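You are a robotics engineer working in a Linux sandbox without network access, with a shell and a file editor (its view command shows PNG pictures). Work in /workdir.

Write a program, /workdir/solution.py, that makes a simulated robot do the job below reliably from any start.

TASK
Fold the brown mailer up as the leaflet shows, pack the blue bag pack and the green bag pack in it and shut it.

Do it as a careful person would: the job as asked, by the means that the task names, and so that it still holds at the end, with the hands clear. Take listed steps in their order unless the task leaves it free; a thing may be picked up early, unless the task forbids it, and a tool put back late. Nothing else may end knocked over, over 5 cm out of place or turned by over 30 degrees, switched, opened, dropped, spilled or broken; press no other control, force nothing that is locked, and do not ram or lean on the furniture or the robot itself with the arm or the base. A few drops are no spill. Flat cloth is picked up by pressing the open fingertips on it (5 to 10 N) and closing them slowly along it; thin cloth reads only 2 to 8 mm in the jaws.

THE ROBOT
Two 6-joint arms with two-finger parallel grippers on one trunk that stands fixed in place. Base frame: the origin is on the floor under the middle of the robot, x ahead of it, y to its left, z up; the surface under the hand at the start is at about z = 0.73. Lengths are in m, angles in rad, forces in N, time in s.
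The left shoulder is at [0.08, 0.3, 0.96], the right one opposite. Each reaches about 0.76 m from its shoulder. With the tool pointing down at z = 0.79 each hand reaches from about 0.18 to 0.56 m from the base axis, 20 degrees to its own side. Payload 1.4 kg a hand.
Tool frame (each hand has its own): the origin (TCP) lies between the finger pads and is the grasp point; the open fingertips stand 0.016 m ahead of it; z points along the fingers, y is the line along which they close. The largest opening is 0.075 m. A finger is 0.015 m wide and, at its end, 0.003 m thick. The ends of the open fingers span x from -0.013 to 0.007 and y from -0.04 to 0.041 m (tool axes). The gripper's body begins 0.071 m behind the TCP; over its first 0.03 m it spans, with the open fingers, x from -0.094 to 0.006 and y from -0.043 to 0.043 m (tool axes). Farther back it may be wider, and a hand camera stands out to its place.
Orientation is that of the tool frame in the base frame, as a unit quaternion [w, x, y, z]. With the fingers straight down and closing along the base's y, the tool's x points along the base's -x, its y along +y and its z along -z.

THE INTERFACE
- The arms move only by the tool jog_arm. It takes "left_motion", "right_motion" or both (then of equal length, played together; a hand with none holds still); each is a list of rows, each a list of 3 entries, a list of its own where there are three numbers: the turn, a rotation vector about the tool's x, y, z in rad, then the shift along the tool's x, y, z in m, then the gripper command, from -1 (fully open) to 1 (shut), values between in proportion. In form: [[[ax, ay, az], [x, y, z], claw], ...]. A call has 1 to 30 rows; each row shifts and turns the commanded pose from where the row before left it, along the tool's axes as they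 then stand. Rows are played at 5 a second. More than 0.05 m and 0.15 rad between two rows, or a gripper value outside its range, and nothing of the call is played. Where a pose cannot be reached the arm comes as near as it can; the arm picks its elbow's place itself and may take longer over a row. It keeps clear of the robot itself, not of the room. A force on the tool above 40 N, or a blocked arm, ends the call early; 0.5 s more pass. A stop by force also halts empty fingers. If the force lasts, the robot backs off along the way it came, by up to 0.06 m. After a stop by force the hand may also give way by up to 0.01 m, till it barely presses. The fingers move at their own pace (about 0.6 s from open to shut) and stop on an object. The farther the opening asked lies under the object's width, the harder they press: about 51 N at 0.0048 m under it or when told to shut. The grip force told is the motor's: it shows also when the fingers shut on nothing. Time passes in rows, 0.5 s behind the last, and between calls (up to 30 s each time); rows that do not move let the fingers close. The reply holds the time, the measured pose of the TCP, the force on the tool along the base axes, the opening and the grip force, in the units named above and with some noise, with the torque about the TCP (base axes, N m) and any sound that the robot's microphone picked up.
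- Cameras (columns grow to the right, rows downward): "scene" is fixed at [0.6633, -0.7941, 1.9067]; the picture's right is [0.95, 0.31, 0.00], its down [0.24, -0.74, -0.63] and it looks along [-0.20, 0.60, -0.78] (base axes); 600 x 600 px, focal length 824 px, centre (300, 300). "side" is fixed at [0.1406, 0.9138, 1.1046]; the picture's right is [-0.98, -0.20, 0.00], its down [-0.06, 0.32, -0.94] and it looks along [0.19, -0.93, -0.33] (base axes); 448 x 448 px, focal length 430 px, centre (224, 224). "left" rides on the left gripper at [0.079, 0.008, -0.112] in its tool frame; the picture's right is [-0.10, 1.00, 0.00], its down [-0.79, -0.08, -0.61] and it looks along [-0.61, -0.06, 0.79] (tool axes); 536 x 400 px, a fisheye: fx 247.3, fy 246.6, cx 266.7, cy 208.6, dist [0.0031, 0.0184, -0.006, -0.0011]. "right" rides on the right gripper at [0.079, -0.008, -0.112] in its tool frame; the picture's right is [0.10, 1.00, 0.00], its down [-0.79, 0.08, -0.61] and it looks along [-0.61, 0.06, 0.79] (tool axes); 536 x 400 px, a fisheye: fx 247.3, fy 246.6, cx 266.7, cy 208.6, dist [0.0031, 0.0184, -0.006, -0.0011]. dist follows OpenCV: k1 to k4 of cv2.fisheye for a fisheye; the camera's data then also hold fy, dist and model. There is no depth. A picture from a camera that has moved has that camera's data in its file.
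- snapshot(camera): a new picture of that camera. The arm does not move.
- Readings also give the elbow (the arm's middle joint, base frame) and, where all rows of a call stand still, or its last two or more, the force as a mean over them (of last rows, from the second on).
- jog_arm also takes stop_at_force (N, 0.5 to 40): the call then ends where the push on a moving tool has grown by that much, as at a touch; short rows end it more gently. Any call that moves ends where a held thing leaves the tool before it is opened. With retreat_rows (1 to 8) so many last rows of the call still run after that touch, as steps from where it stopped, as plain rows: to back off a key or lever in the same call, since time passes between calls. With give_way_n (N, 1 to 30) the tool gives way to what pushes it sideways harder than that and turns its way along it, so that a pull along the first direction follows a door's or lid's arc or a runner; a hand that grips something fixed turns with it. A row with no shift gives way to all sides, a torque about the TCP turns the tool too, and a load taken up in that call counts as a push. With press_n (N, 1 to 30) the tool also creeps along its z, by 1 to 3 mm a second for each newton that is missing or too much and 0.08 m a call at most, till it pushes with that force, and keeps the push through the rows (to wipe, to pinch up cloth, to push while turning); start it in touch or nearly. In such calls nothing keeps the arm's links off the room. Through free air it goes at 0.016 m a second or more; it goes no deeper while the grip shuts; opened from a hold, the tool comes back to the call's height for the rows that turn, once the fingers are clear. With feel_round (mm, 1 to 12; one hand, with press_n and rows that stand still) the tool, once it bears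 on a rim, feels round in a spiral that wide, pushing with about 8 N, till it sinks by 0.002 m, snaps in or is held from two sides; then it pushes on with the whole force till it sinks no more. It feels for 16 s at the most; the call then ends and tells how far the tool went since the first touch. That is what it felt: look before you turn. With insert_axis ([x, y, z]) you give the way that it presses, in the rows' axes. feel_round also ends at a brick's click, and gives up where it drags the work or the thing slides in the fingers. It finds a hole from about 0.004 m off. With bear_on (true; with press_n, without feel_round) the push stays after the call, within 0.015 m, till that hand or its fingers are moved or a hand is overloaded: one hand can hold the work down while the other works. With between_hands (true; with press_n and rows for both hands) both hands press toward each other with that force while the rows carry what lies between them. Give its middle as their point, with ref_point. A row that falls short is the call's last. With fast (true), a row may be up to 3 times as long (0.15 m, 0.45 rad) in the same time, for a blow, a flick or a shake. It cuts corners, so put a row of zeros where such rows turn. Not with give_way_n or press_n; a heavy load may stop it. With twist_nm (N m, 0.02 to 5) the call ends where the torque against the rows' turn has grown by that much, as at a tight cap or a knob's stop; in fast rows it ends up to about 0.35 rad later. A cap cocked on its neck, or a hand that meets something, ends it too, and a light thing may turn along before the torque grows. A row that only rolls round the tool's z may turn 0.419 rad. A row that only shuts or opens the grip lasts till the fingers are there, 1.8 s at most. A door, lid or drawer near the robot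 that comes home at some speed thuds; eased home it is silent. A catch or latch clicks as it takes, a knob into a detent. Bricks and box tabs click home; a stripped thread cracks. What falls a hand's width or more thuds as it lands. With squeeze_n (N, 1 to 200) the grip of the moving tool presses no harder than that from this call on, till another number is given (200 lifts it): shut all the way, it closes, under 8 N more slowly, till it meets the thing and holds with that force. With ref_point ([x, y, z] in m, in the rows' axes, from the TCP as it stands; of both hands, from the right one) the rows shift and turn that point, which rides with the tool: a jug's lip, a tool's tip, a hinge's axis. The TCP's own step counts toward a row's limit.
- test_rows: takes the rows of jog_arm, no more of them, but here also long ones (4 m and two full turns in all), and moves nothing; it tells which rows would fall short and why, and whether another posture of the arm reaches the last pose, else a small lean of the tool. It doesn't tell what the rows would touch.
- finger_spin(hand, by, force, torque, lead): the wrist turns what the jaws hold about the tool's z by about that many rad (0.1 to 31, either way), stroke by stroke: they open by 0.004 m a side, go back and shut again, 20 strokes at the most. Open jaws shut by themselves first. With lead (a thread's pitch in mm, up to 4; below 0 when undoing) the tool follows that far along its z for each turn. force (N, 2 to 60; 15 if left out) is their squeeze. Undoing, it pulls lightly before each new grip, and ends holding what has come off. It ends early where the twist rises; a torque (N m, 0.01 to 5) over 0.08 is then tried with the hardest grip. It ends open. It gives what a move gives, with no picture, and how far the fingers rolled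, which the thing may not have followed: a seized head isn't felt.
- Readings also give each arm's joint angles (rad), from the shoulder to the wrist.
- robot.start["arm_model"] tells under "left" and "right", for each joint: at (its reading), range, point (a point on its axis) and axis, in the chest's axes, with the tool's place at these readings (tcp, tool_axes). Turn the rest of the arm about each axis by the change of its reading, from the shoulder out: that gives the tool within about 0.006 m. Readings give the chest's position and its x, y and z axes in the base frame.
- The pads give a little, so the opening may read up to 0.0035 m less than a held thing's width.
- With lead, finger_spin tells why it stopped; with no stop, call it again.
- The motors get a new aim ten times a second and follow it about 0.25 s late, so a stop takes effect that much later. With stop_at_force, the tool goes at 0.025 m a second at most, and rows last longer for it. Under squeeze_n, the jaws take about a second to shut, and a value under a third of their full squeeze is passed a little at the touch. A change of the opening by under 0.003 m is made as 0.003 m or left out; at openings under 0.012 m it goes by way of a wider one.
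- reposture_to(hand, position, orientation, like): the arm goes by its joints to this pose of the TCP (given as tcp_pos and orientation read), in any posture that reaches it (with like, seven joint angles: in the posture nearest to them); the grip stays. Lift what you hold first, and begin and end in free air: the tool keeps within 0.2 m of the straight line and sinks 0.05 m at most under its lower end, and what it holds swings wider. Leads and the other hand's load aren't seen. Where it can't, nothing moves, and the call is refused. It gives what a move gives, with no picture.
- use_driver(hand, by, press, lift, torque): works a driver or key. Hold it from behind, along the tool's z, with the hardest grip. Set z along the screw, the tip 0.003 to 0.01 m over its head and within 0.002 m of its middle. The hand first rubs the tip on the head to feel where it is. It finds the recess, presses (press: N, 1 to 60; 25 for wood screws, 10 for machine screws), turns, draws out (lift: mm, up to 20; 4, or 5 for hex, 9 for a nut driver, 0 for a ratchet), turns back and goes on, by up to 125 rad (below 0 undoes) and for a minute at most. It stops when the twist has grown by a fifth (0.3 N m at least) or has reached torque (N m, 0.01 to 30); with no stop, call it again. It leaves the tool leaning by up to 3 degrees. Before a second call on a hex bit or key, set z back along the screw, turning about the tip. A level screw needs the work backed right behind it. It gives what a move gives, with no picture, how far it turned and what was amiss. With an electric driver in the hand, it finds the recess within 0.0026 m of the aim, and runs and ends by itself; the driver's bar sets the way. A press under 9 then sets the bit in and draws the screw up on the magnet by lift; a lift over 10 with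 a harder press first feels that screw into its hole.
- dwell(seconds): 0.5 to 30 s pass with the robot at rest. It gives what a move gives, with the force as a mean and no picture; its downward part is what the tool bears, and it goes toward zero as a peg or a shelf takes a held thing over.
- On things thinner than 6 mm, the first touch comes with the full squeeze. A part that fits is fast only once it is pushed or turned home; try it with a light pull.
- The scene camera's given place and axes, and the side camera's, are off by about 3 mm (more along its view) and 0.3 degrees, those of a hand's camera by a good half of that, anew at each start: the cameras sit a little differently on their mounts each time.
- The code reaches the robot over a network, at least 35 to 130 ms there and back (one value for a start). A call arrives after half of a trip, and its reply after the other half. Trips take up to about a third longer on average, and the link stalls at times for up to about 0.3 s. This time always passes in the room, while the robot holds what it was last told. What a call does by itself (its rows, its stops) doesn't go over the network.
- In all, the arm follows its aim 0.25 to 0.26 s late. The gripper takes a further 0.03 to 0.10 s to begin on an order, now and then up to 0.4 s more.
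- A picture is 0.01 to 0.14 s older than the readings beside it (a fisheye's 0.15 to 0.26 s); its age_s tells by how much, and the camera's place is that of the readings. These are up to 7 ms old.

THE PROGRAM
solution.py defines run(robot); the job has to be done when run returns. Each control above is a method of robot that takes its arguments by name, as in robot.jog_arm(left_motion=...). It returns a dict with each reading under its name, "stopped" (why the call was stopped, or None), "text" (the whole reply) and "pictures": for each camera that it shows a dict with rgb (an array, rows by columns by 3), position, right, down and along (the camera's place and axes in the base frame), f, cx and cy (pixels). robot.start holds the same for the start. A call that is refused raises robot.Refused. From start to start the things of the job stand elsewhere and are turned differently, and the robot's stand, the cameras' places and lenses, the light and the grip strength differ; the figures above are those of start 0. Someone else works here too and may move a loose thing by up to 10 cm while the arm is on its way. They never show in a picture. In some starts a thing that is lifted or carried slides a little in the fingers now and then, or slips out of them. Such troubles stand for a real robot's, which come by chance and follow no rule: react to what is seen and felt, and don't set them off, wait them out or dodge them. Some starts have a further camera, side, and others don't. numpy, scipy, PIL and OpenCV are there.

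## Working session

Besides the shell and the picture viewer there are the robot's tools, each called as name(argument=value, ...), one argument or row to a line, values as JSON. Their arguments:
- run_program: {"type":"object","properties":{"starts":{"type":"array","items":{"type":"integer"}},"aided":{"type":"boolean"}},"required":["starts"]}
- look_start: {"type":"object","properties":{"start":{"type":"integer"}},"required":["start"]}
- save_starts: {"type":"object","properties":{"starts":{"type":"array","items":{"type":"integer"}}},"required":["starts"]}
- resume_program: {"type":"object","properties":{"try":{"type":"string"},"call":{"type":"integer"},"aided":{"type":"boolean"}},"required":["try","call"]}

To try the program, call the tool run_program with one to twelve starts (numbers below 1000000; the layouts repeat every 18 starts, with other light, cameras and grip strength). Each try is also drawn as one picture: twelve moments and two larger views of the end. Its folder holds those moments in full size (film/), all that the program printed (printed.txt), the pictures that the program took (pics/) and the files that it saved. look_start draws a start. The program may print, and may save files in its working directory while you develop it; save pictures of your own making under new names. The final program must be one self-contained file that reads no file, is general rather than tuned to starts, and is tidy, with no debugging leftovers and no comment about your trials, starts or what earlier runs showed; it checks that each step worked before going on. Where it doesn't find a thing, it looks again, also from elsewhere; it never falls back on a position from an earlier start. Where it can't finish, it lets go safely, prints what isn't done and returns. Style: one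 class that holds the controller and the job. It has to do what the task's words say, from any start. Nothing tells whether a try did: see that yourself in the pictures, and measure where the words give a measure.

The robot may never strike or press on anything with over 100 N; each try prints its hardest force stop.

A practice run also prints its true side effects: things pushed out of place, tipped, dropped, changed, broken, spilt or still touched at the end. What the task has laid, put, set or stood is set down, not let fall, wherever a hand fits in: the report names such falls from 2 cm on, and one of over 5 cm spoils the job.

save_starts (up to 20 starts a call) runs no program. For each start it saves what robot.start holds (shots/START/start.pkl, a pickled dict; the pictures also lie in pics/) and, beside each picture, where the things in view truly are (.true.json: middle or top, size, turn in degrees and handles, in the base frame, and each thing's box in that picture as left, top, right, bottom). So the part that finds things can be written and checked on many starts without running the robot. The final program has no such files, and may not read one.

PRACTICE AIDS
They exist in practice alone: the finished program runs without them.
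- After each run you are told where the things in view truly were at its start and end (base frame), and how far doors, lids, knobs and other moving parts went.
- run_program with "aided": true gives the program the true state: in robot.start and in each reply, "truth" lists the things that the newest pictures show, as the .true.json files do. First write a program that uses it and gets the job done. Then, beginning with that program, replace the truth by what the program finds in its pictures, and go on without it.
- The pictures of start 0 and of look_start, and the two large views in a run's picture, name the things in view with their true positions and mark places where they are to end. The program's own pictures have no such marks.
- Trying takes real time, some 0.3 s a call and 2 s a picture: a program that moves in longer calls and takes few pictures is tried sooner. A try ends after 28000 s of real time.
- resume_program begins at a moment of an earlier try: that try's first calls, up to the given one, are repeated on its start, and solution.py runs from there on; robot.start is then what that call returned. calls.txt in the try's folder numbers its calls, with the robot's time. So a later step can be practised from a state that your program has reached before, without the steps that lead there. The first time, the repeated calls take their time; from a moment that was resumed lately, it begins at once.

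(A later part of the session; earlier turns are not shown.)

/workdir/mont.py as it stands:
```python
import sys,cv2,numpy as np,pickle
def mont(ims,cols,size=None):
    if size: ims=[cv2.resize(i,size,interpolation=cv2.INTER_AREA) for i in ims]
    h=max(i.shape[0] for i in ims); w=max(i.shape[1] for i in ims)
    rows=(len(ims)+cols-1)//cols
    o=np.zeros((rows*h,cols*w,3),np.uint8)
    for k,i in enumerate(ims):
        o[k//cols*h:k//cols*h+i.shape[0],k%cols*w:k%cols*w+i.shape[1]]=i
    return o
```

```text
truly, at the end (base frame, m): brown mailer middle [0.458, -0.076, 0.731], turned 14.0 degrees; blue bag pack middle [0.454, -0.079, 0.741], turned -166.0 degrees; brown mailer inside top [0.457, -0.072, 0.733], turned 14.0 degrees; green bag pack middle [0.463, -0.074, 0.758], turned 15.0 degrees; brown mailer left front ear middle [0.378, -0.127, 0.76], turned to 89.5 degrees (shut 90.0, open 0.0); brown mailer left wall top middle [0.371, -0.097, 0.791], turned to 81.1 degrees (shut 90.0, open 0.0); brown mailer left outer wall middle [0.368, -0.098, 0.761], turned to 89.6 degrees (shut 90.0, open 0.0); brown mailer left inner wall middle [0.374, -0.097, 0.763], turned to 98.1 degrees (shut 90.0, open 0.0); brown mailer left lid wing middle [0.383, -0.093, 0.767], turned to 103.2 degrees (shut 90.0, open 0.0); brown mailer front wall middle [0.471, -0.129, 0.761], turned to 89.4 degrees (shut 90.0, open 0.0); brown mailer tuck flap middle [0.47, -0.126, 0.76], turned to 88.1 degrees (shut 90.0, open 0.0); brown mailer left back ear middle [0.364, -0.069, 0.759], turned to 89.5 degrees (shut 90.0, open 0.0); brown mailer lid middle [0.458, -0.076, 0.788], turned to 91.5 degrees (shut 90.0, open 0.0); brown mailer right front ear middle [0.553, -0.085, 0.76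], turned to 89.5 degrees (shut 90.0, open 0.0); brown mailer back wall middle [0.446, -0.024, 0.761], turned to 91.0 degrees (shut 90.0, open 0.0); brown mailer right lid wing middle [0.533, -0.057, 0.767], turned to 103.2 degrees (shut 90.0, open 0.0)
truly, parts that move: brown mailer right inner wall turns from 90 (shut) to 0 (open) degrees: 0 at the start, 0 to 110.5 on the way, 98.2 at the end; brown mailer left inner wall turns from 90 (shut) to 0 (open) degrees: 0 at the start, 0 to 107.5 on the way, 98.1 at the end; brown mailer left front ear turns from 90 (shut) to 0 (open) degrees: -0 at the start, -20.2 to 153.7 on the way, 89.5 at the end; brown mailer left wall top turns from 90 (shut) to 0 (open) degrees: 0 at the start, 0 to 96.1 on the way, 81.1 at the end; brown mailer right wall top turns from 90 (shut) to 0 (open) degrees: 0 at the start, 0 to 96.8 on the way, 81 at the end; brown mailer left outer wall turns from 90 (shut) to 0 (open) degrees: -0 at the start, -0 to 90.4 on the way, 89.6 at the end; brown mailer left back ear turns from 90 (shut) to 0 (open) degrees: 0 at the start, -14.3 to 151.5 on the way, 89.5 at the end; brown mailer front wall turns from 90 (shut) to 0 (open) degrees: 0 at the start, 0 to 145.2 on the way, 89.4 at the end
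Setback: the front wall is not in the jaws.
The mailer is folded, packed and shut.

start 106: the program ran to its end; ended at 1224 s after 410 calls; force stops 0; side effects: none; picture: runs/119_start106/film.png
truly, at the start (base frame, m): brown mailer middle [0.508, -0.143, 0.731], turned 29.0 degrees; blue bag pack middle [0.609, 0.276, 0.738], turned 138.0 degrees; brown mailer inside top [0.506, -0.139, 0.733], turned 29.0 degrees; green bag pack middle [0.58, -0.358, 0.738], turned -87.0 degrees; brown mailer left inner wall middle [0.344, -0.235, 0.731], turned to -0.0 degrees (shut 90.0, open 0.0); brown mailer left wall top middle [0.372, -0.219, 0.731], turned to -0.0 degrees (shut 90.0, open 0.0); brown mailer left front ear middle [0.449, -0.27, 0.731], turned to -0.0 degrees (shut 90.0, open 0.0); brown mailer left outer wall middle [0.401, -0.203, 0.731], turned to -0.0 degrees (shut 90.0, open 0.0)
truly, at the end (base frame, m): brown mailer middle [0.471, -0.07, 0.731], turned 12.0 degrees; blue bag pack middle [0.472, -0.075, 0.741], turned -167.0 degrees; brown mailer inside top [0.47, -0.067, 0.733], turned 12.0 degrees; green bag pack middle [0.476, -0.07, 0.758], turned -168.0 degrees; brown mailer left front ear middle [0.389, -0.119, 0.76], turned to 89.5 degrees (shut 90.0, open 0.0); brown mailer left wall top middle [0.382, -0.089, 0.791], turned to 81.8 degrees (shut 90.0, open 0.0); brown mailer left outer wall middle [0.379, -0.09, 0.761], turned to 89.6 degrees (shut 90.0, open 0.0); brown mailer left inner wall middle [0.386, -0.089, 0.762], turned to 97.4 degrees (shut 90.0, open 0.0); brown mailer left lid wing middle [0.39, -0.087, 0.767], turned to 89.0 degrees (shut 90.0, open 0.0); brown mailer front wall middle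 [0.482, -0.124, 0.761], turned to 89.4 degrees (shut 90.0, open 0.0); brown mailer tuck flap middle [0.481, -0.121, 0.76], turned to 88.1 degrees (shut 90.0, open 0.0); brown mailer left back ear middle [0.376, -0.06, 0.759], turned to 89.5 degrees (shut 90.0, open 0.0); brown mailer lid middle [0.47, -0.07, 0.788], turned to 91.5 degrees (shut 90.0, open 0.0); brown mailer back wall middle [0.459, -0.018, 0.761], turned to 91.1 degrees (shut 90.0, open 0.0); brown mailer right front ear middle [0.565, -0.081, 0.76], turned to 89.5 degrees (shut 90.0, open 0.0); brown mailer right lid wing middle [0.546, -0.053, 0.767], turned to 103.2 degrees (shut 90.0, open 0.0)
truly, parts that move: brown mailer left inner wall turns from 90 (shut) to 0 (open) degrees: -0 at the start, -0 to 108.4 on the way, 97.4 at the end; brown mailer left wall top turns from 90 (shut) to 0 (open) degrees: -0 at the start, -0 to 98.2 on the way, 81.8 at the end; brown mailer left front ear turns from 90 (shut) to 0 (open) degrees: -0 at the start, -20 to 157.1 on the way, 89.5 at the end; brown mailer left outer wall turns from 90 (shut) to 0 (open) degrees: -0 at the start, -1 to 90.5 on the way, 89.6 at the end; brown mailer left back ear turns from 90 (shut) to 0 (open) degrees: 0 at the start, -26.9 to 156.1 on the way, 89.5 at the end; brown mailer front wall turns from 90 (shut) to 0 (open) degrees: 0 at the start, 0 to 145.2 on the way, 89.4 at the end; brown mailer tuck flap turns from 90 (shut) to 0 (open) degrees: -0 at the start, -1.4 to 115.7 on the way, 88.1 at the end; brown mailer left lid wing turns from 90 (shut) to 0 (open) degrees: 0 at the start, -11.5 to 172 on the way, 89 at the end
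The mailer is folded, packed and shut.

start 107: the program ran to its end; ended at 1220 s after 438 calls; force stops 0; side effects: none; picture: runs/119_start107/film.png
truly, at the start (base frame, m): brown mailer middle [0.479, 0.06, 0.731], turned -58.0 degrees; blue bag pack middle [0.535, 0.454, 0.738], turned -46.0 degrees; brown mailer inside top [0.483, 0.062, 0.733], turned -58.0 degrees; green bag pack middle [0.481, -0.231, 0.738], turned -61.0 degrees; brown mailer left inner wall middle [0.38, 0.22, 0.731], turned to 0.0 degrees (shut 90.0, open 0.0); brown mailer left wall top middle [0.397, 0.193, 0.731], turned to 0.0 degrees (shut 90.0, open 0.0); brown mailer left outer wall middle [0.415, 0.165, 0.731], turned to -0.0 degrees (shut 90.0, open 0.0); brown mailer left front ear middle [0.35, 0.114, 0.731], turned to -0.0 degrees (shut 90.0, open 0.0); brown mailer left back ear middle [0.489, 0.2, 0.731], turned to 0.0 degrees (shut 90.0, open 0.0); brown mailer front wall middle [0.409, 0.016, 0.731], turned to 0.0 degrees (shut 90.0, open 0.0); brown mailer back wall middle [0.551, 0.104, 0.731], turned to -0.0 degrees (shut 90.0, open 0.0); brown mailer left lid wing middle [0.566, 0.236, 0.731], turned to 0.0 degrees (shut 90.0, open 0.0); brown mailer lid middle [0.62, 0.147, 0.731], turned to -0.0 degrees (shut 90.0, open 0.0); brown mailer right front ear middle [0.469, -0.08, 0.731], turned to -0.0 degrees (shut 90.0, open 0.0); brown mailer right outer wall middle [0.544, -0.044, 0.731], turned to -0.0 degrees (shut 90.0, open 0.0); brown mailer right back ear middle [0.609, 0.007, 0.731], turned to 0.0 degrees (shut 90.0, open 0.0)
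truly, at the end (base frame, m): brown mailer middle [0.445, -0.076, 0.731], turned 16.0 degrees; blue bag pack middle [0.444, -0.076, 0.741], turned 16.0 degrees; brown mailer inside top [0.444, -0.072, 0.733], turned 16.0 degrees; green bag pack middle [0.453, -0.075, 0.758], turned -163.0 degrees; brown mailer left front ear middle [0.367, -0.13, 0.76], turned to 89.5 degrees (shut 90.0, open 0.0); brown mailer left wall top middle [0.359, -0.1, 0.791], turned to 80.4 degrees (shut 90.0, open 0.0); brown mailer left outer wall middle [0.355, -0.101, 0.761], turned to 89.6 degrees (shut 90.0, open 0.0); brown mailer left inner wall middle [0.362, -0.099, 0.763], turned to 98.8 degrees (shut 90.0, open 0.0); brown mailer left lid wing middle [0.371, -0.096, 0.767], turned to 103.2 degrees (shut 90.0, open 0.0); brown mailer front wall middle [0.46, -0.128, 0.761], turned to 89.4 degrees (shut 90.0, open 0.0); brown mailer tuck flap middle [0.459, -0.125, 0.76], turned to 88.0 degrees (shut 90.0, open 0.0); brown mailer left back ear middle [0.351, -0.071, 0.759], turned to 89.5 degrees (shut 90.0, open 0.0); brown mailer lid middle [0.445, -0.075, 0.788], turned to 91.5 degrees (shut 90.0, open 0.0); brown mailer back wall middle [0.431, -0.024, 0.761], turned to 91.0 degrees (shut 90.0, open 0.0); brown mailer right front ear middle [0.541, -0.081, 0.76], turned to 89.5 degrees (shut 90.0, open 0.0); brown mailer right lid wing middle [0.519, -0.054, 0.767], turned to 103.2 degrees (shut 90.0, open 0.0)
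truly, parts that move: brown mailer left inner wall turns from 90 (shut) to 0 (open) degrees: 0 at the start, 0 to 106.8 on the way, 98.8 at the end; brown mailer left wall top turns from 90 (shut) to 0 (open) degrees: 0 at the start, 0 to 95.7 on the way, 80.4 at the end; brown mailer left outer wall turns from 90 (shut) to 0 (open) degrees: -0 at the start, -0 to 90.4 on the way, 89.6 at the end; brown mailer left front ear turns from 90 (shut) to 0 (open) degrees: -0 at the start, -20.1 to 152 on the way, 89.5 at the end; brown mailer left back ear turns from 90 (shut) to 0 (open) degrees: 0 at the start, -26.3 to 151.3 on the way, 89.5 at the end; brown mailer front wall turns from 90 (shut) to 0 (open) degrees: 0 at the start, 0 to 145.5 on the way, 89.4 at the end; brown mailer back wall turns from 90 (shut) to 0 (open) degrees: -0 at the start, -0.6 to 148.6 on the way, 91 at the end; brown mailer left lid wing turns from 90 (shut) to 0 (open) degrees: 0 at the start, -10.4 to 172 on the way, 103.2 at the end
Setback: stopped in row 16 (right hand): the held thing left the tool.
The mailer is folded, packed and shut.

start 108: the program ran to its end; ended at 1261 s after 422 calls; force stops 0; side effects: none; picture: runs/119_start108/film.png
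truly, at the start (base frame, m): brown mailer middle [0.349, 0.043, 0.731], turned 68.0 degrees; blue bag pack middle [0.283, 0.397, 0.738], turned 19.0 degrees; brown mailer inside top [0.345, 0.044, 0.733], turned 68.0 degrees; green bag pack middle [0.537, -0.073, 0.738], turned 99.0 degrees; brown mailer right back ear middle [0.314, 0.179, 0.731], turned to 0.0 degrees (shut 90.0, open 0.0); brown mailer right wall top middle [0.406, 0.188, 0.731], turned to 0.0 degrees (shut 90.0, open 0.0); brown mailer right inner wall middle [0.418, 0.218, 0.731], turned to 0.0 degrees (shut 90.0, open 0.0); brown mailer right lid wing middle [0.233, 0.2, 0.731], turned to 0.0 degrees (shut 90.0, open 0.0); brown mailer right outer wall middle [0.394, 0.157, 0.731], turned to -0.0 degrees (shut 90.0, open 0.0); brown mailer back wall middle [0.271, 0.074, 0.731], turned to -0.0 degrees (shut 90.0, open 0.0); brown mailer lid middle [0.195, 0.104, 0.731], turned to -0.0 degrees (shut 90.0, open 0.0); brown mailer right front ear middle [0.467, 0.119, 0.731], turned to -0.0 degrees (shut 90.0, open 0.0); brown mailer tuck flap middle [0.122, 0.132, 0.731], turned to -0.0 degrees (shut 90.0, open 0.0); brown mailer front wall middle [0.426, 0.012, 0.731], turned to 0.0 degrees (shut 90.0, open 0.0); brown mailer left lid wing middle [0.157, 0.008, 0.731], turned to 0.0 degrees (shut 90.0, open 0.0); brown mailer left back ear middle [0.231, -0.033, 0.731], turned to 0.0 degrees (shut 90.0, open 0.0)
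truly, at the end (base frame, m): brown mailer middle [0.448, -0.079, 0.731], turned 12.0 degrees; blue bag pack middle [0.447, -0.081, 0.741], turned 11.0 degrees; brown mailer inside top [0.447, -0.075, 0.733], turned 12.0 degrees; green bag pack middle [0.447, -0.077, 0.758], turned -167.0 degrees; brown mailer left front ear middle [0.366, -0.128, 0.76], turned to 89.5 degrees (shut 90.0, open 0.0); brown mailer left wall top middle [0.36, -0.098, 0.791], turned to 81.3 degrees (shut 90.0, open 0.0); brown mailer left outer wall middle [0.356, -0.098, 0.761], turned to 89.6 degrees (shut 90.0, open 0.0); brown mailer left inner wall middle [0.363, -0.097, 0.763], turned to 97.9 degrees (shut 90.0, open 0.0); brown mailer front wall middle [0.459, -0.132, 0.761], turned to 89.4 degrees (shut 90.0, open 0.0); brown mailer tuck flap middle [0.459, -0.129, 0.76], turned to 88.1 degrees (shut 90.0, open 0.0); brown mailer left back ear middle [0.354, -0.069, 0.759], turned to 89.5 degrees (shut 90.0, open 0.0); brown mailer lid middle [0.448, -0.079, 0.788], turned to 91.5 degrees (shut 90.0, open 0.0); brown mailer right front ear middle [0.542, -0.09, 0.76], turned to 89.5 degrees (shut 90.0, open 0.0); brown mailer back wall middle [0.437, -0.027, 0.761], turned to 91.0 degrees (shut 90.0, open 0.0); brown mailer right wall top middle [0.536, -0.06, 0.791], turned to 80.6 degrees (shut 90.0, open 0.0); brown mailer right lid wing middle [0.523, -0.062, 0.767], turned to 103.3 degrees (shut 90.0, open 0.0)
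truly, parts that move: brown mailer right back ear turns from 90 (shut) to 0 (open) degrees: 0 at the start, -15.4 to 151.7 on the way, 89.5 at the end; brown mailer right wall top turns from 90 (shut) to 0 (open) degrees: 0 at the start, 0 to 96.3 on the way, 80.6 at the end; brown mailer right inner wall turns from 90 (shut) to 0 (open) degrees: 0 at the start, 0 to 110.4 on the way, 98.6 at the end; brown mailer right lid wing turns from 90 (shut) to 0 (open) degrees: 0 at the start, 0 to 172 on the way, 103.3 at the end; brown mailer right outer wall turns from 90 (shut) to 0 (open) degrees: -0 at the start, -0 to 90.4 on the way, 89.6 at the end; brown mailer back wall turns from 90 (shut) to 0 (open) degrees: -0 at the start, -0 to 148.8 on the way, 91 at the end; brown mailer lid turns from 90 (shut) to 0 (open) degrees: -0 at the start, -5.1 to 91.5 on the way, 91.5 at the end; brown mailer right front ear turns from 90 (shut) to 0 (open) degrees: -0 at the start, -20.6 to 151.4 on the way, 89.5 at the end
The mailer is folded, packed and shut.

start 109: the program ran to its end; ended at 1212 s after 418 calls; force stops 0; side effects: none; picture: runs/119_start109/film.png
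truly, at the start (base frame, m): brown mailer middle [0.295, -0.028, 0.731], turned -123.0 degrees; blue bag pack middle [0.411, 0.255, 0.738], turned 143.0 degrees; brown mailer inside top [0.299, -0.03, 0.733], turned -123.0 degrees; green bag pack middle [0.487, -0.384, 0.738], turned 65.0 degrees; brown mailer left front ear middle [0.289, 0.112, 0.731], turned to -0.0 degrees (shut 90.0, open 0.0); brown mailer right lid wing middle [0.378, -0.205, 0.731], turned to 0.0 degrees (shut 90.0, open 0.0); brown mailer right back ear middle [0.302, -0.168, 0.731], turned to 0.0 degrees (shut 90.0, open 0.0); brown mailer left outer wall middle [0.363, 0.075, 0.731], turned to -0.0 degrees (shut 90.0, open 0.0); brown mailer left wall top middle [0.381, 0.103, 0.731], turned to 0.0 degrees (shut 90.0, open 0.0); brown mailer left inner wall middle [0.398, 0.13, 0.731], turned to 0.0 degrees (shut 90.0, open 0.0); brown mailer lid middle [0.434, -0.118, 0.731], turned to -0.0 degrees (shut 90.0, open 0.0); brown mailer back wall middle [0.365, -0.073, 0.731], turned to -0.0 degrees (shut 90.0, open 0.0); brown mailer front wall middle [0.226, 0.018, 0.731], turned to 0.0 degrees (shut 90.0, open 0.0); brown mailer right outer wall middle [0.228, -0.131, 0.731], turned to -0.0 degrees (shut 90.0, open 0.0); brown mailer left back ear middle [0.426, 0.023, 0.731], turned to 0.0 degrees (shut 90.0, open 0.0); brown mailer tuck flap middle [0.499, -0.161, 0.731], turned to -0.0 degrees (shut 90.0, open 0.0)
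truly, at the end (base frame, m): brown mailer middle [0.453, -0.097, 0.731], turned 14.0 degrees; blue bag pack middle [0.452, -0.102, 0.741], turned -166.0 degrees; brown mailer inside top [0.452, -0.093, 0.733], turned 14.0 degrees; green bag pack middle [0.457, -0.094, 0.758], turned -165.0 degrees; brown mailer left front ear middle [0.373, -0.149, 0.76], turned to 89.5 degrees (shut 90.0, open 0.0); brown mailer left wall top middle [0.365, -0.119, 0.791], turned to 81.4 degrees (shut 90.0, open 0.0); brown mailer left outer wall middle [0.362, -0.12, 0.761], turned to 89.6 degrees (shut 90.0, open 0.0); brown mailer left inner wall middle [0.369, -0.118, 0.763], turned to 97.9 degrees (shut 90.0, open 0.0); brown mailer left lid wing middle [0.378, -0.115, 0.767], turned to 103.2 degrees (shut 90.0, open 0.0); brown mailer front wall middle [0.466, -0.15, 0.761], turned to 89.3 degrees (shut 90.0, open 0.0); brown mailer tuck flap middle [0.465, -0.147, 0.76], turned to 88.1 degrees (shut 90.0, open 0.0); brown mailer left back ear middle [0.358, -0.09, 0.759], turned to 89.5 degrees (shut 90.0, open 0.0); brown mailer lid middle [0.452, -0.097, 0.788], turned to 91.4 degrees (shut 90.0, open 0.0); brown mailer back wall middle [0.44, -0.046, 0.761], turned to 91.1 degrees (shut 90.0, open 0.0); brown mailer right wall top middle [0.54, -0.076, 0.791], turned to 81.0 degrees (shut 90.0, open 0.0); brown mailer right lid wing middle [0.527, -0.078, 0.767], turned to 103.2 degrees (shut 90.0, open 0.0)
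truly, parts that move: brown mailer left front ear turns from 90 (shut) to 0 (open) degrees: -0 at the start, -20 to 156.2 on the way, 89.5 at the end; brown mailer right lid wing turns from 90 (shut) to 0 (open) degrees: 0 at the start, -10 to 172 on the way, 103.2 at the end; brown mailer right back ear turns from 90 (shut) to 0 (open) degrees: 0 at the start, -26.1 to 150.7 on the way, 89.5 at the end; brown mailer left outer wall turns from 90 (shut) to 0 (open) degrees: -0 at the start, -0 to 90.5 on the way, 89.6 at the end; brown mailer left wall top turns from 90 (shut) to 0 (open) degrees: 0 at the start, -0.3 to 97.5 on the way, 81.4 at the end; brown mailer left inner wall turns from 90 (shut) to 0 (open) degrees: 0 at the start, 0 to 111.2 on the way, 97.9 at the end; brown mailer lid turns from 90 (shut) to 0 (open) degrees: -0 at the start, -5.9 to 91.4 on the way, 91.4 at the end; brown mailer back wall turns from 90 (shut) to 0 (open) degrees: -0 at the start, -0.7 to 148.6 on the way, 91.1 at the end
The mailer is folded, packed and shut.

start 110: the program ran to its end; ended at 1177 s after 414 calls; force stops 0; side effects: none; picture: runs/119_start110/film.png
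truly, at the start (base frame, m): brown mailer middle [0.435, -0.049, 0.731], turned -158.0 degrees; blue bag pack middle [0.552, 0.258, 0.738], turned -71.0 degrees; brown mailer inside top [0.437, -0.052, 0.733], turned -158.0 degrees; green bag pack middle [0.317, -0.287, 0.738], turned -96.0 degrees; brown mailer right back ear middle [0.361, -0.167, 0.731], turned to 0.0 degrees (shut 90.0, open 0.0); brown mailer right lid wing middle [0.402, -0.241, 0.731], turned to 0.0 degrees (shut 90.0, open 0.0); brown mailer right wall top middle [0.291, -0.107, 0.731], turned to 0.0 degrees (shut 90.0, open 0.0); brown mailer right outer wall middle [0.321, -0.095, 0.731], turned to -0.0 degrees (shut 90.0, open 0.0); brown mailer right inner wall middle [0.261, -0.119, 0.731], turned to 0.0 degrees (shut 90.0, open 0.0); brown mailer back wall middle [0.467, -0.126, 0.731], turned to -0.0 degrees (shut 90.0, open 0.0); brown mailer lid middle [0.498, -0.202, 0.731], turned to -0.0 degrees (shut 90.0, open 0.0); brown mailer right front ear middle [0.299, -0.015, 0.731], turned to -0.0 degrees (shut 90.0, open 0.0); brown mailer tuck flap middle [0.527, -0.274, 0.731], turned to -0.0 degrees (shut 90.0, open 0.0); brown mailer front wall middle [0.404, 0.029, 0.731], turned to 0.0 degrees (shut 90.0, open 0.0); brown mailer left lid wing middle [0.594, -0.163, 0.731], turned to 0.0 degrees (shut 90.0, open 0.0); brown mailer left back ear middle [0.571, -0.082, 0.731], turned to 0.0 degrees (shut 90.0, open 0.0)
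truly, at the end (base frame, m): brown mailer middle [0.453, -0.07, 0.731], turned 11.0 degrees; blue bag pack middle [0.454, -0.071, 0.741], turned 11.0 degrees; brown mailer inside top [0.452, -0.066, 0.733], turned 11.0 degrees; green bag pack middle [0.453, -0.072, 0.758], turned 11.0 degrees; brown mailer left front ear middle [0.37, -0.117, 0.76], turned to 89.5 degrees (shut 90.0, open 0.0); brown mailer left wall top middle [0.364, -0.087, 0.791], turned to 81.5 degrees (shut 90.0, open 0.0); brown mailer front wall middle [0.463, -0.123, 0.761], turned to 89.4 degrees (shut 90.0, open 0.0); brown mailer left outer wall middle [0.361, -0.087, 0.761], turned to 89.6 degrees (shut 90.0, open 0.0); brown mailer left inner wall middle [0.368, -0.086, 0.763], turned to 97.7 degrees (shut 90.0, open 0.0); brown mailer tuck flap middle [0.463, -0.12, 0.76], turned to 88.1 degrees (shut 90.0, open 0.0); brown mailer left lid wing middle [0.377, -0.083, 0.767], turned to 103.2 degrees (shut 90.0, open 0.0); brown mailer left back ear middle [0.359, -0.057, 0.759], turned to 89.5 degrees (shut 90.0, open 0.0); brown mailer lid middle [0.453, -0.069, 0.788], turned to 91.5 degrees (shut 90.0, open 0.0); brown mailer right front ear middle [0.547, -0.083, 0.76], turned to 89.5 degrees (shut 90.0, open 0.0); brown mailer back wall middle [0.443, -0.017, 0.761], turned to 91.0 degrees (shut 90.0, open 0.0); brown mailer right wall top middle [0.542, -0.053, 0.791], turned to 81.3 degrees (shut 90.0, open 0.0)
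truly, parts that move: brown mailer right back ear turns from 90 (shut) to 0 (open) degrees: 0 at the start, -26.5 to 152.7 on the way, 89.5 at the end; brown mailer right lid wing turns from 90 (shut) to 0 (open) degrees: 0 at the start, -9.2 to 172 on the way, 103.2 at the end; brown mailer right wall top turns from 90 (shut) to 0 (open) degrees: 0 at the start, 0 to 97.9 on the way, 81.3 at the end; brown mailer right outer wall turns from 90 (shut) to 0 (open) degrees: -0 at the start, -0 to 90.5 on the way, 89.6 at the end; brown mailer right inner wall turns from 90 (shut) to 0 (open) degrees: 0 at the start, 0 to 105.9 on the way, 98 at the end; brown mailer back wall turns from 90 (shut) to 0 (open) degrees: -0 at the start, -0 to 148.7 on the way, 91 at the end; brown mailer lid turns from 90 (shut) to 0 (open) degrees: -0 at the start, -5.5 to 91.5 on the way, 91.5 at the end; brown mailer right front ear turns from 90 (shut) to 0 (open) degrees: -0 at the start, -21.1 to 154.4 on the way, 89.5 at the end
The mailer is folded, packed and shut.

start 111: the program ran to its end; ended at 1169 s after 398 calls; force stops 0; side effects: none; picture: runs/119_start111/film.png
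truly, at the start (base frame, m): brown mailer middle [0.485, -0.023, 0.731], turned -90.0 degrees; blue bag pack middle [0.484, 0.349, 0.738], turned 135.0 degrees; brown mailer inside top [0.489, -0.023, 0.733], turned -90.0 degrees; green bag pack middle [0.613, -0.371, 0.738], turned -159.0 degrees; brown mailer left front ear middle [0.404, 0.091, 0.731], turned to -0.0 degrees (shut 90.0, open 0.0); brown mailer front wall middle [0.402, -0.023, 0.731], turned to 0.0 degrees (shut 90.0, open 0.0); brown mailer left outer wall middle [0.486, 0.1, 0.731], turned to -0.0 degrees (shut 90.0, open 0.0); brown mailer left wall top middle [0.486, 0.133, 0.731], turned to 0.0 degrees (shut 90.0, open 0.0); brown mailer left inner wall middle [0.486, 0.165, 0.731], turned to 0.0 degrees (shut 90.0, open 0.0); brown mailer left back ear middle [0.568, 0.09, 0.731], turned to 0.0 degrees (shut 90.0, open 0.0); brown mailer right front ear middle [0.403, -0.137, 0.731], turned to -0.0 degrees (shut 90.0, open 0.0); brown mailer back wall middle [0.569, -0.023, 0.731], turned to -0.0 degrees (shut 90.0, open 0.0); brown mailer right outer wall middle [0.485, -0.146, 0.731], turned to -0.0 degrees (shut 90.0, open 0.0); brown mailer right wall top middle [0.485, -0.179, 0.731], turned to 0.0 degrees (shut 90.0, open 0.0); brown mailer left lid wing middle [0.652, 0.08, 0.731], turned to 0.0 degrees (shut 90.0, open 0.0); brown mailer right back ear middle [0.567, -0.137, 0.731], turned to 0.0 degrees (shut 90.0, open 0.0)
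truly, at the end (base frame, m): brown mailer middle [0.469, -0.094, 0.731], turned 14.0 degrees; blue bag pack middle [0.466, -0.091, 0.741], turned -165.0 degrees; brown mailer inside top [0.468, -0.09, 0.733], turned 14.0 degrees; green bag pack middle [0.469, -0.094, 0.758], turned 15.0 degrees; brown mailer left front ear middle [0.389, -0.146, 0.76], turned to 89.5 degrees (shut 90.0, open 0.0); brown mailer left wall top middle [0.382, -0.116, 0.791], turned to 81.5 degrees (shut 90.0, open 0.0); brown mailer left outer wall middle [0.379, -0.117, 0.761], turned to 89.6 degrees (shut 90.0, open 0.0); brown mailer left inner wall middle [0.386, -0.115, 0.763], turned to 97.7 degrees (shut 90.0, open 0.0); brown mailer left lid wing middle [0.394, -0.112, 0.767], turned to 103.2 degrees (shut 90.0, open 0.0); brown mailer front wall middle [0.483, -0.147, 0.761], turned to 89.4 degrees (shut 90.0, open 0.0); brown mailer tuck flap middle [0.482, -0.144, 0.76], turned to 88.1 degrees (shut 90.0, open 0.0); brown mailer left back ear middle [0.375, -0.087, 0.759], turned to 89.5 degrees (shut 90.0, open 0.0); brown mailer lid middle [0.469, -0.094, 0.788], turned to 91.5 degrees (shut 90.0, open 0.0); brown mailer back wall middle [0.456, -0.042, 0.761], turned to 91.0 degrees (shut 90.0, open 0.0); brown mailer right front ear middle [0.564, -0.102, 0.76], turned to 89.5 degrees (shut 90.0, open 0.0); brown mailer right lid wing middle [0.544, -0.074, 0.767], turned to 103.3 degrees (shut 90.0, open 0.0)
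truly, parts that move: brown mailer left front ear turns from 90 (shut) to 0 (open) degrees: -0 at the start, -19.6 to 151.9 on the way, 89.5 at the end; brown mailer front wall turns from 90 (shut) to 0 (open) degrees: 0 at the start, 0 to 145 on the way, 89.4 at the end; brown mailer left outer wall turns from 90 (shut) to 0 (open) degrees: -0 at the start, -0.1 to 90.4 on the way, 89.6 at the end; brown mailer left wall top turns from 90 (shut) to 0 (open) degrees: 0 at the start, 0 to 98.1 on the way, 81.5 at the end; brown mailer left inner wall turns from 90 (shut) to 0 (open) degrees: 0 at the start, 0 to 108.5 on the way, 97.7 at the end; brown mailer left back ear turns from 90 (shut) to 0 (open) degrees: 0 at the start, -14.3 to 149.8 on the way, 89.5 at the end; brown mailer right front ear turns from 90 (shut) to 0 (open) degrees: -0 at the start, -19.6 to 155.4 on the way, 89.5 at the end; brown mailer back wall turns from 90 (shut) to 0 (open) degrees: -0 at the start, -0 to 148.5 on the way, 91 at the end
The mailer is folded, packed and shut.
```

```bash
cd /workdir && cmp solution.py old/final_v3.py && echo same; ls runs/119_start100 runs/119_start100/film; cat M.py | head -30; for s in $(seq 100 111); do echo "== $s: $(cat runs/119_start$s/printed.txt | tr '\n' '|')"; done
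```

```text
same
runs/119_start100:
calls.txt
film
film.png
pics
printed.txt
solution.py

runs/119_start100/film:
00_0s.png
01_45s.png
02_120s.png
03_188s.png
04_297s.png
05_529s.png
06_615s.png
07_720s.png
08_826s.png
09_926s.png
10_1108s.png
11_1141s.png
import cv2
from mont import mont
def M(r,names,out,cols,crop=None,z=1):
    ims=[]
    for k,n in enumerate(names):
        i=cv2.imread(f'runs/{r}/pics/{n}.png')
        if crop:
            x,y,w,h=crop[k] if isinstance(crop,list) else crop;i=cv2.resize(i[y:y+h,x:x+w],None,fx=z,fy=z,interpolation=cv2.INTER_CUBIC)
        cv2.putText(i,n,(5,20),0,.6,(0,255,255),2);ims.append(i)
    cv2.imwrite(out,mont(ims,cols))
== 100: The mailer is folded, packed and shut.|
== 101: The mailer is folded, packed and shut.|
== 102: The mailer is folded, packed and shut.|
== 103: The mailer is folded, packed and shut.|
== 104: The mailer is folded, packed and shut.|
== 105: Setback: the front wall is not in the jaws.|The mailer is folded, packed and shut.|
== 106: The mailer is folded, packed and shut.|
== 107: Setback: stopped in row 16 (right hand): the held thing left the tool.|The mailer is folded, packed and shut.|
== 108: The mailer is folded, packed and shut.|
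== 109: The mailer is folded, packed and shut.|
== 110: The mailer is folded, packed and shut.|
== 111: The mailer is folded, packed and shut.|
```

View /workdir/runs/119_start107/film.png

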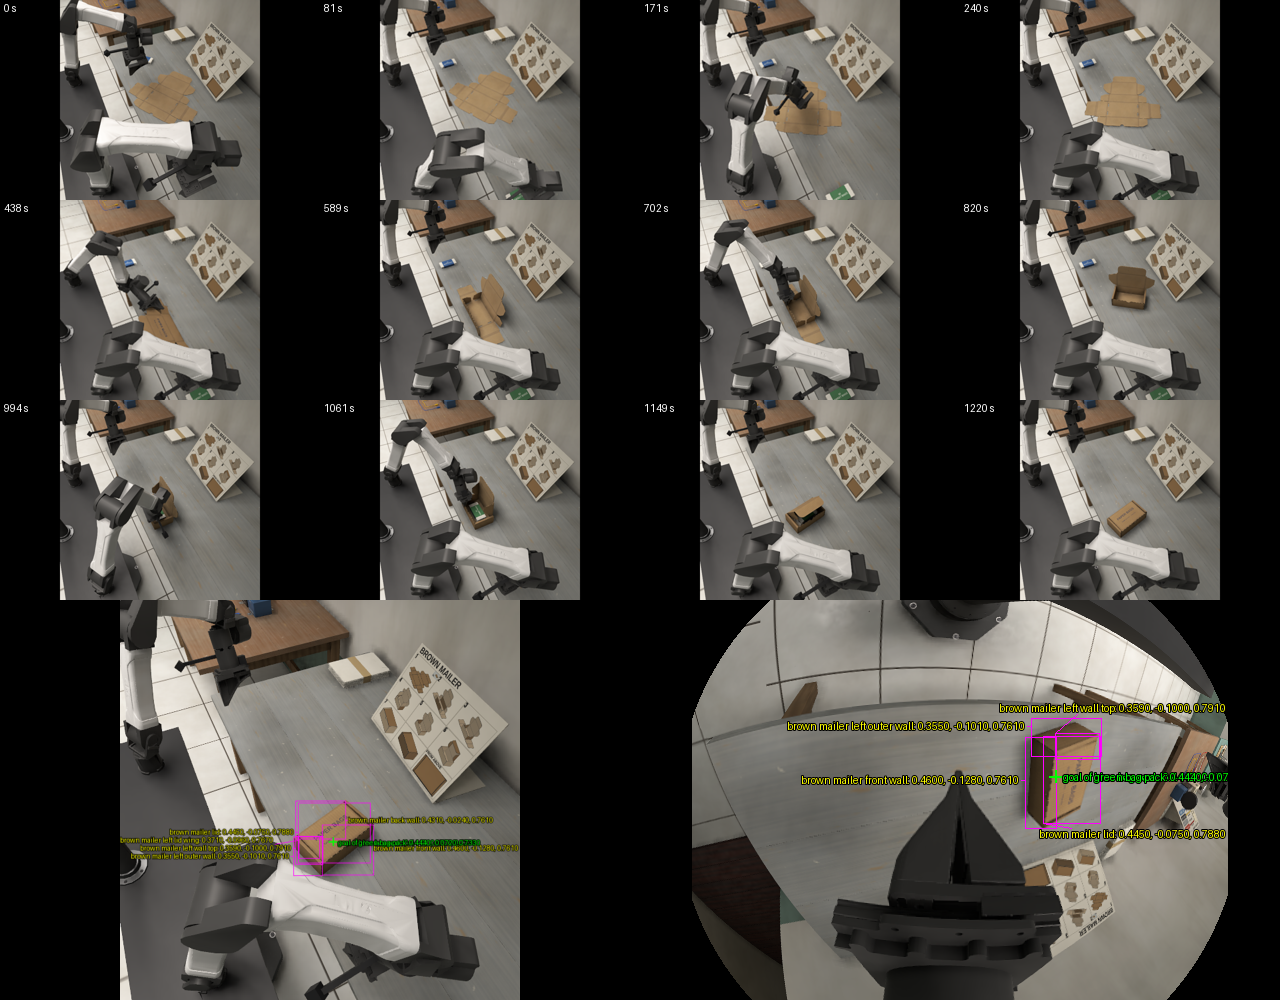

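```bash
cd /workdir && python - <<'E'
import cv2, glob
from mont import mont
ims=[]
for s in range(100,112):
    f=sorted(glob.glob(f'runs/119_start{s}/film/11_*.png'))[0]
    i=cv2.imread(f); i=cv2.resize(i,(420,420),interpolation=cv2.INTER_AREA)
    cv2.putText(i,str(s),(5,22),0,.7,(0,255,255),2); ims.append(i)
cv2.imwrite('ends_119.png',mont(ims,4))
E
grep -n -i "left the tool" runs/119_start107/calls.txt | head; head -5 runs/119_start107/calls.txt; wc -l runs/119_start107/calls.txt
```

```text
1 3.0 s jog_arm
2 3.1 s snapshot
3 6.8 s jog_arm
4 6.9 s snapshot
5 10.8 s jog_arm
438 runs/119_start107/calls.txt
```

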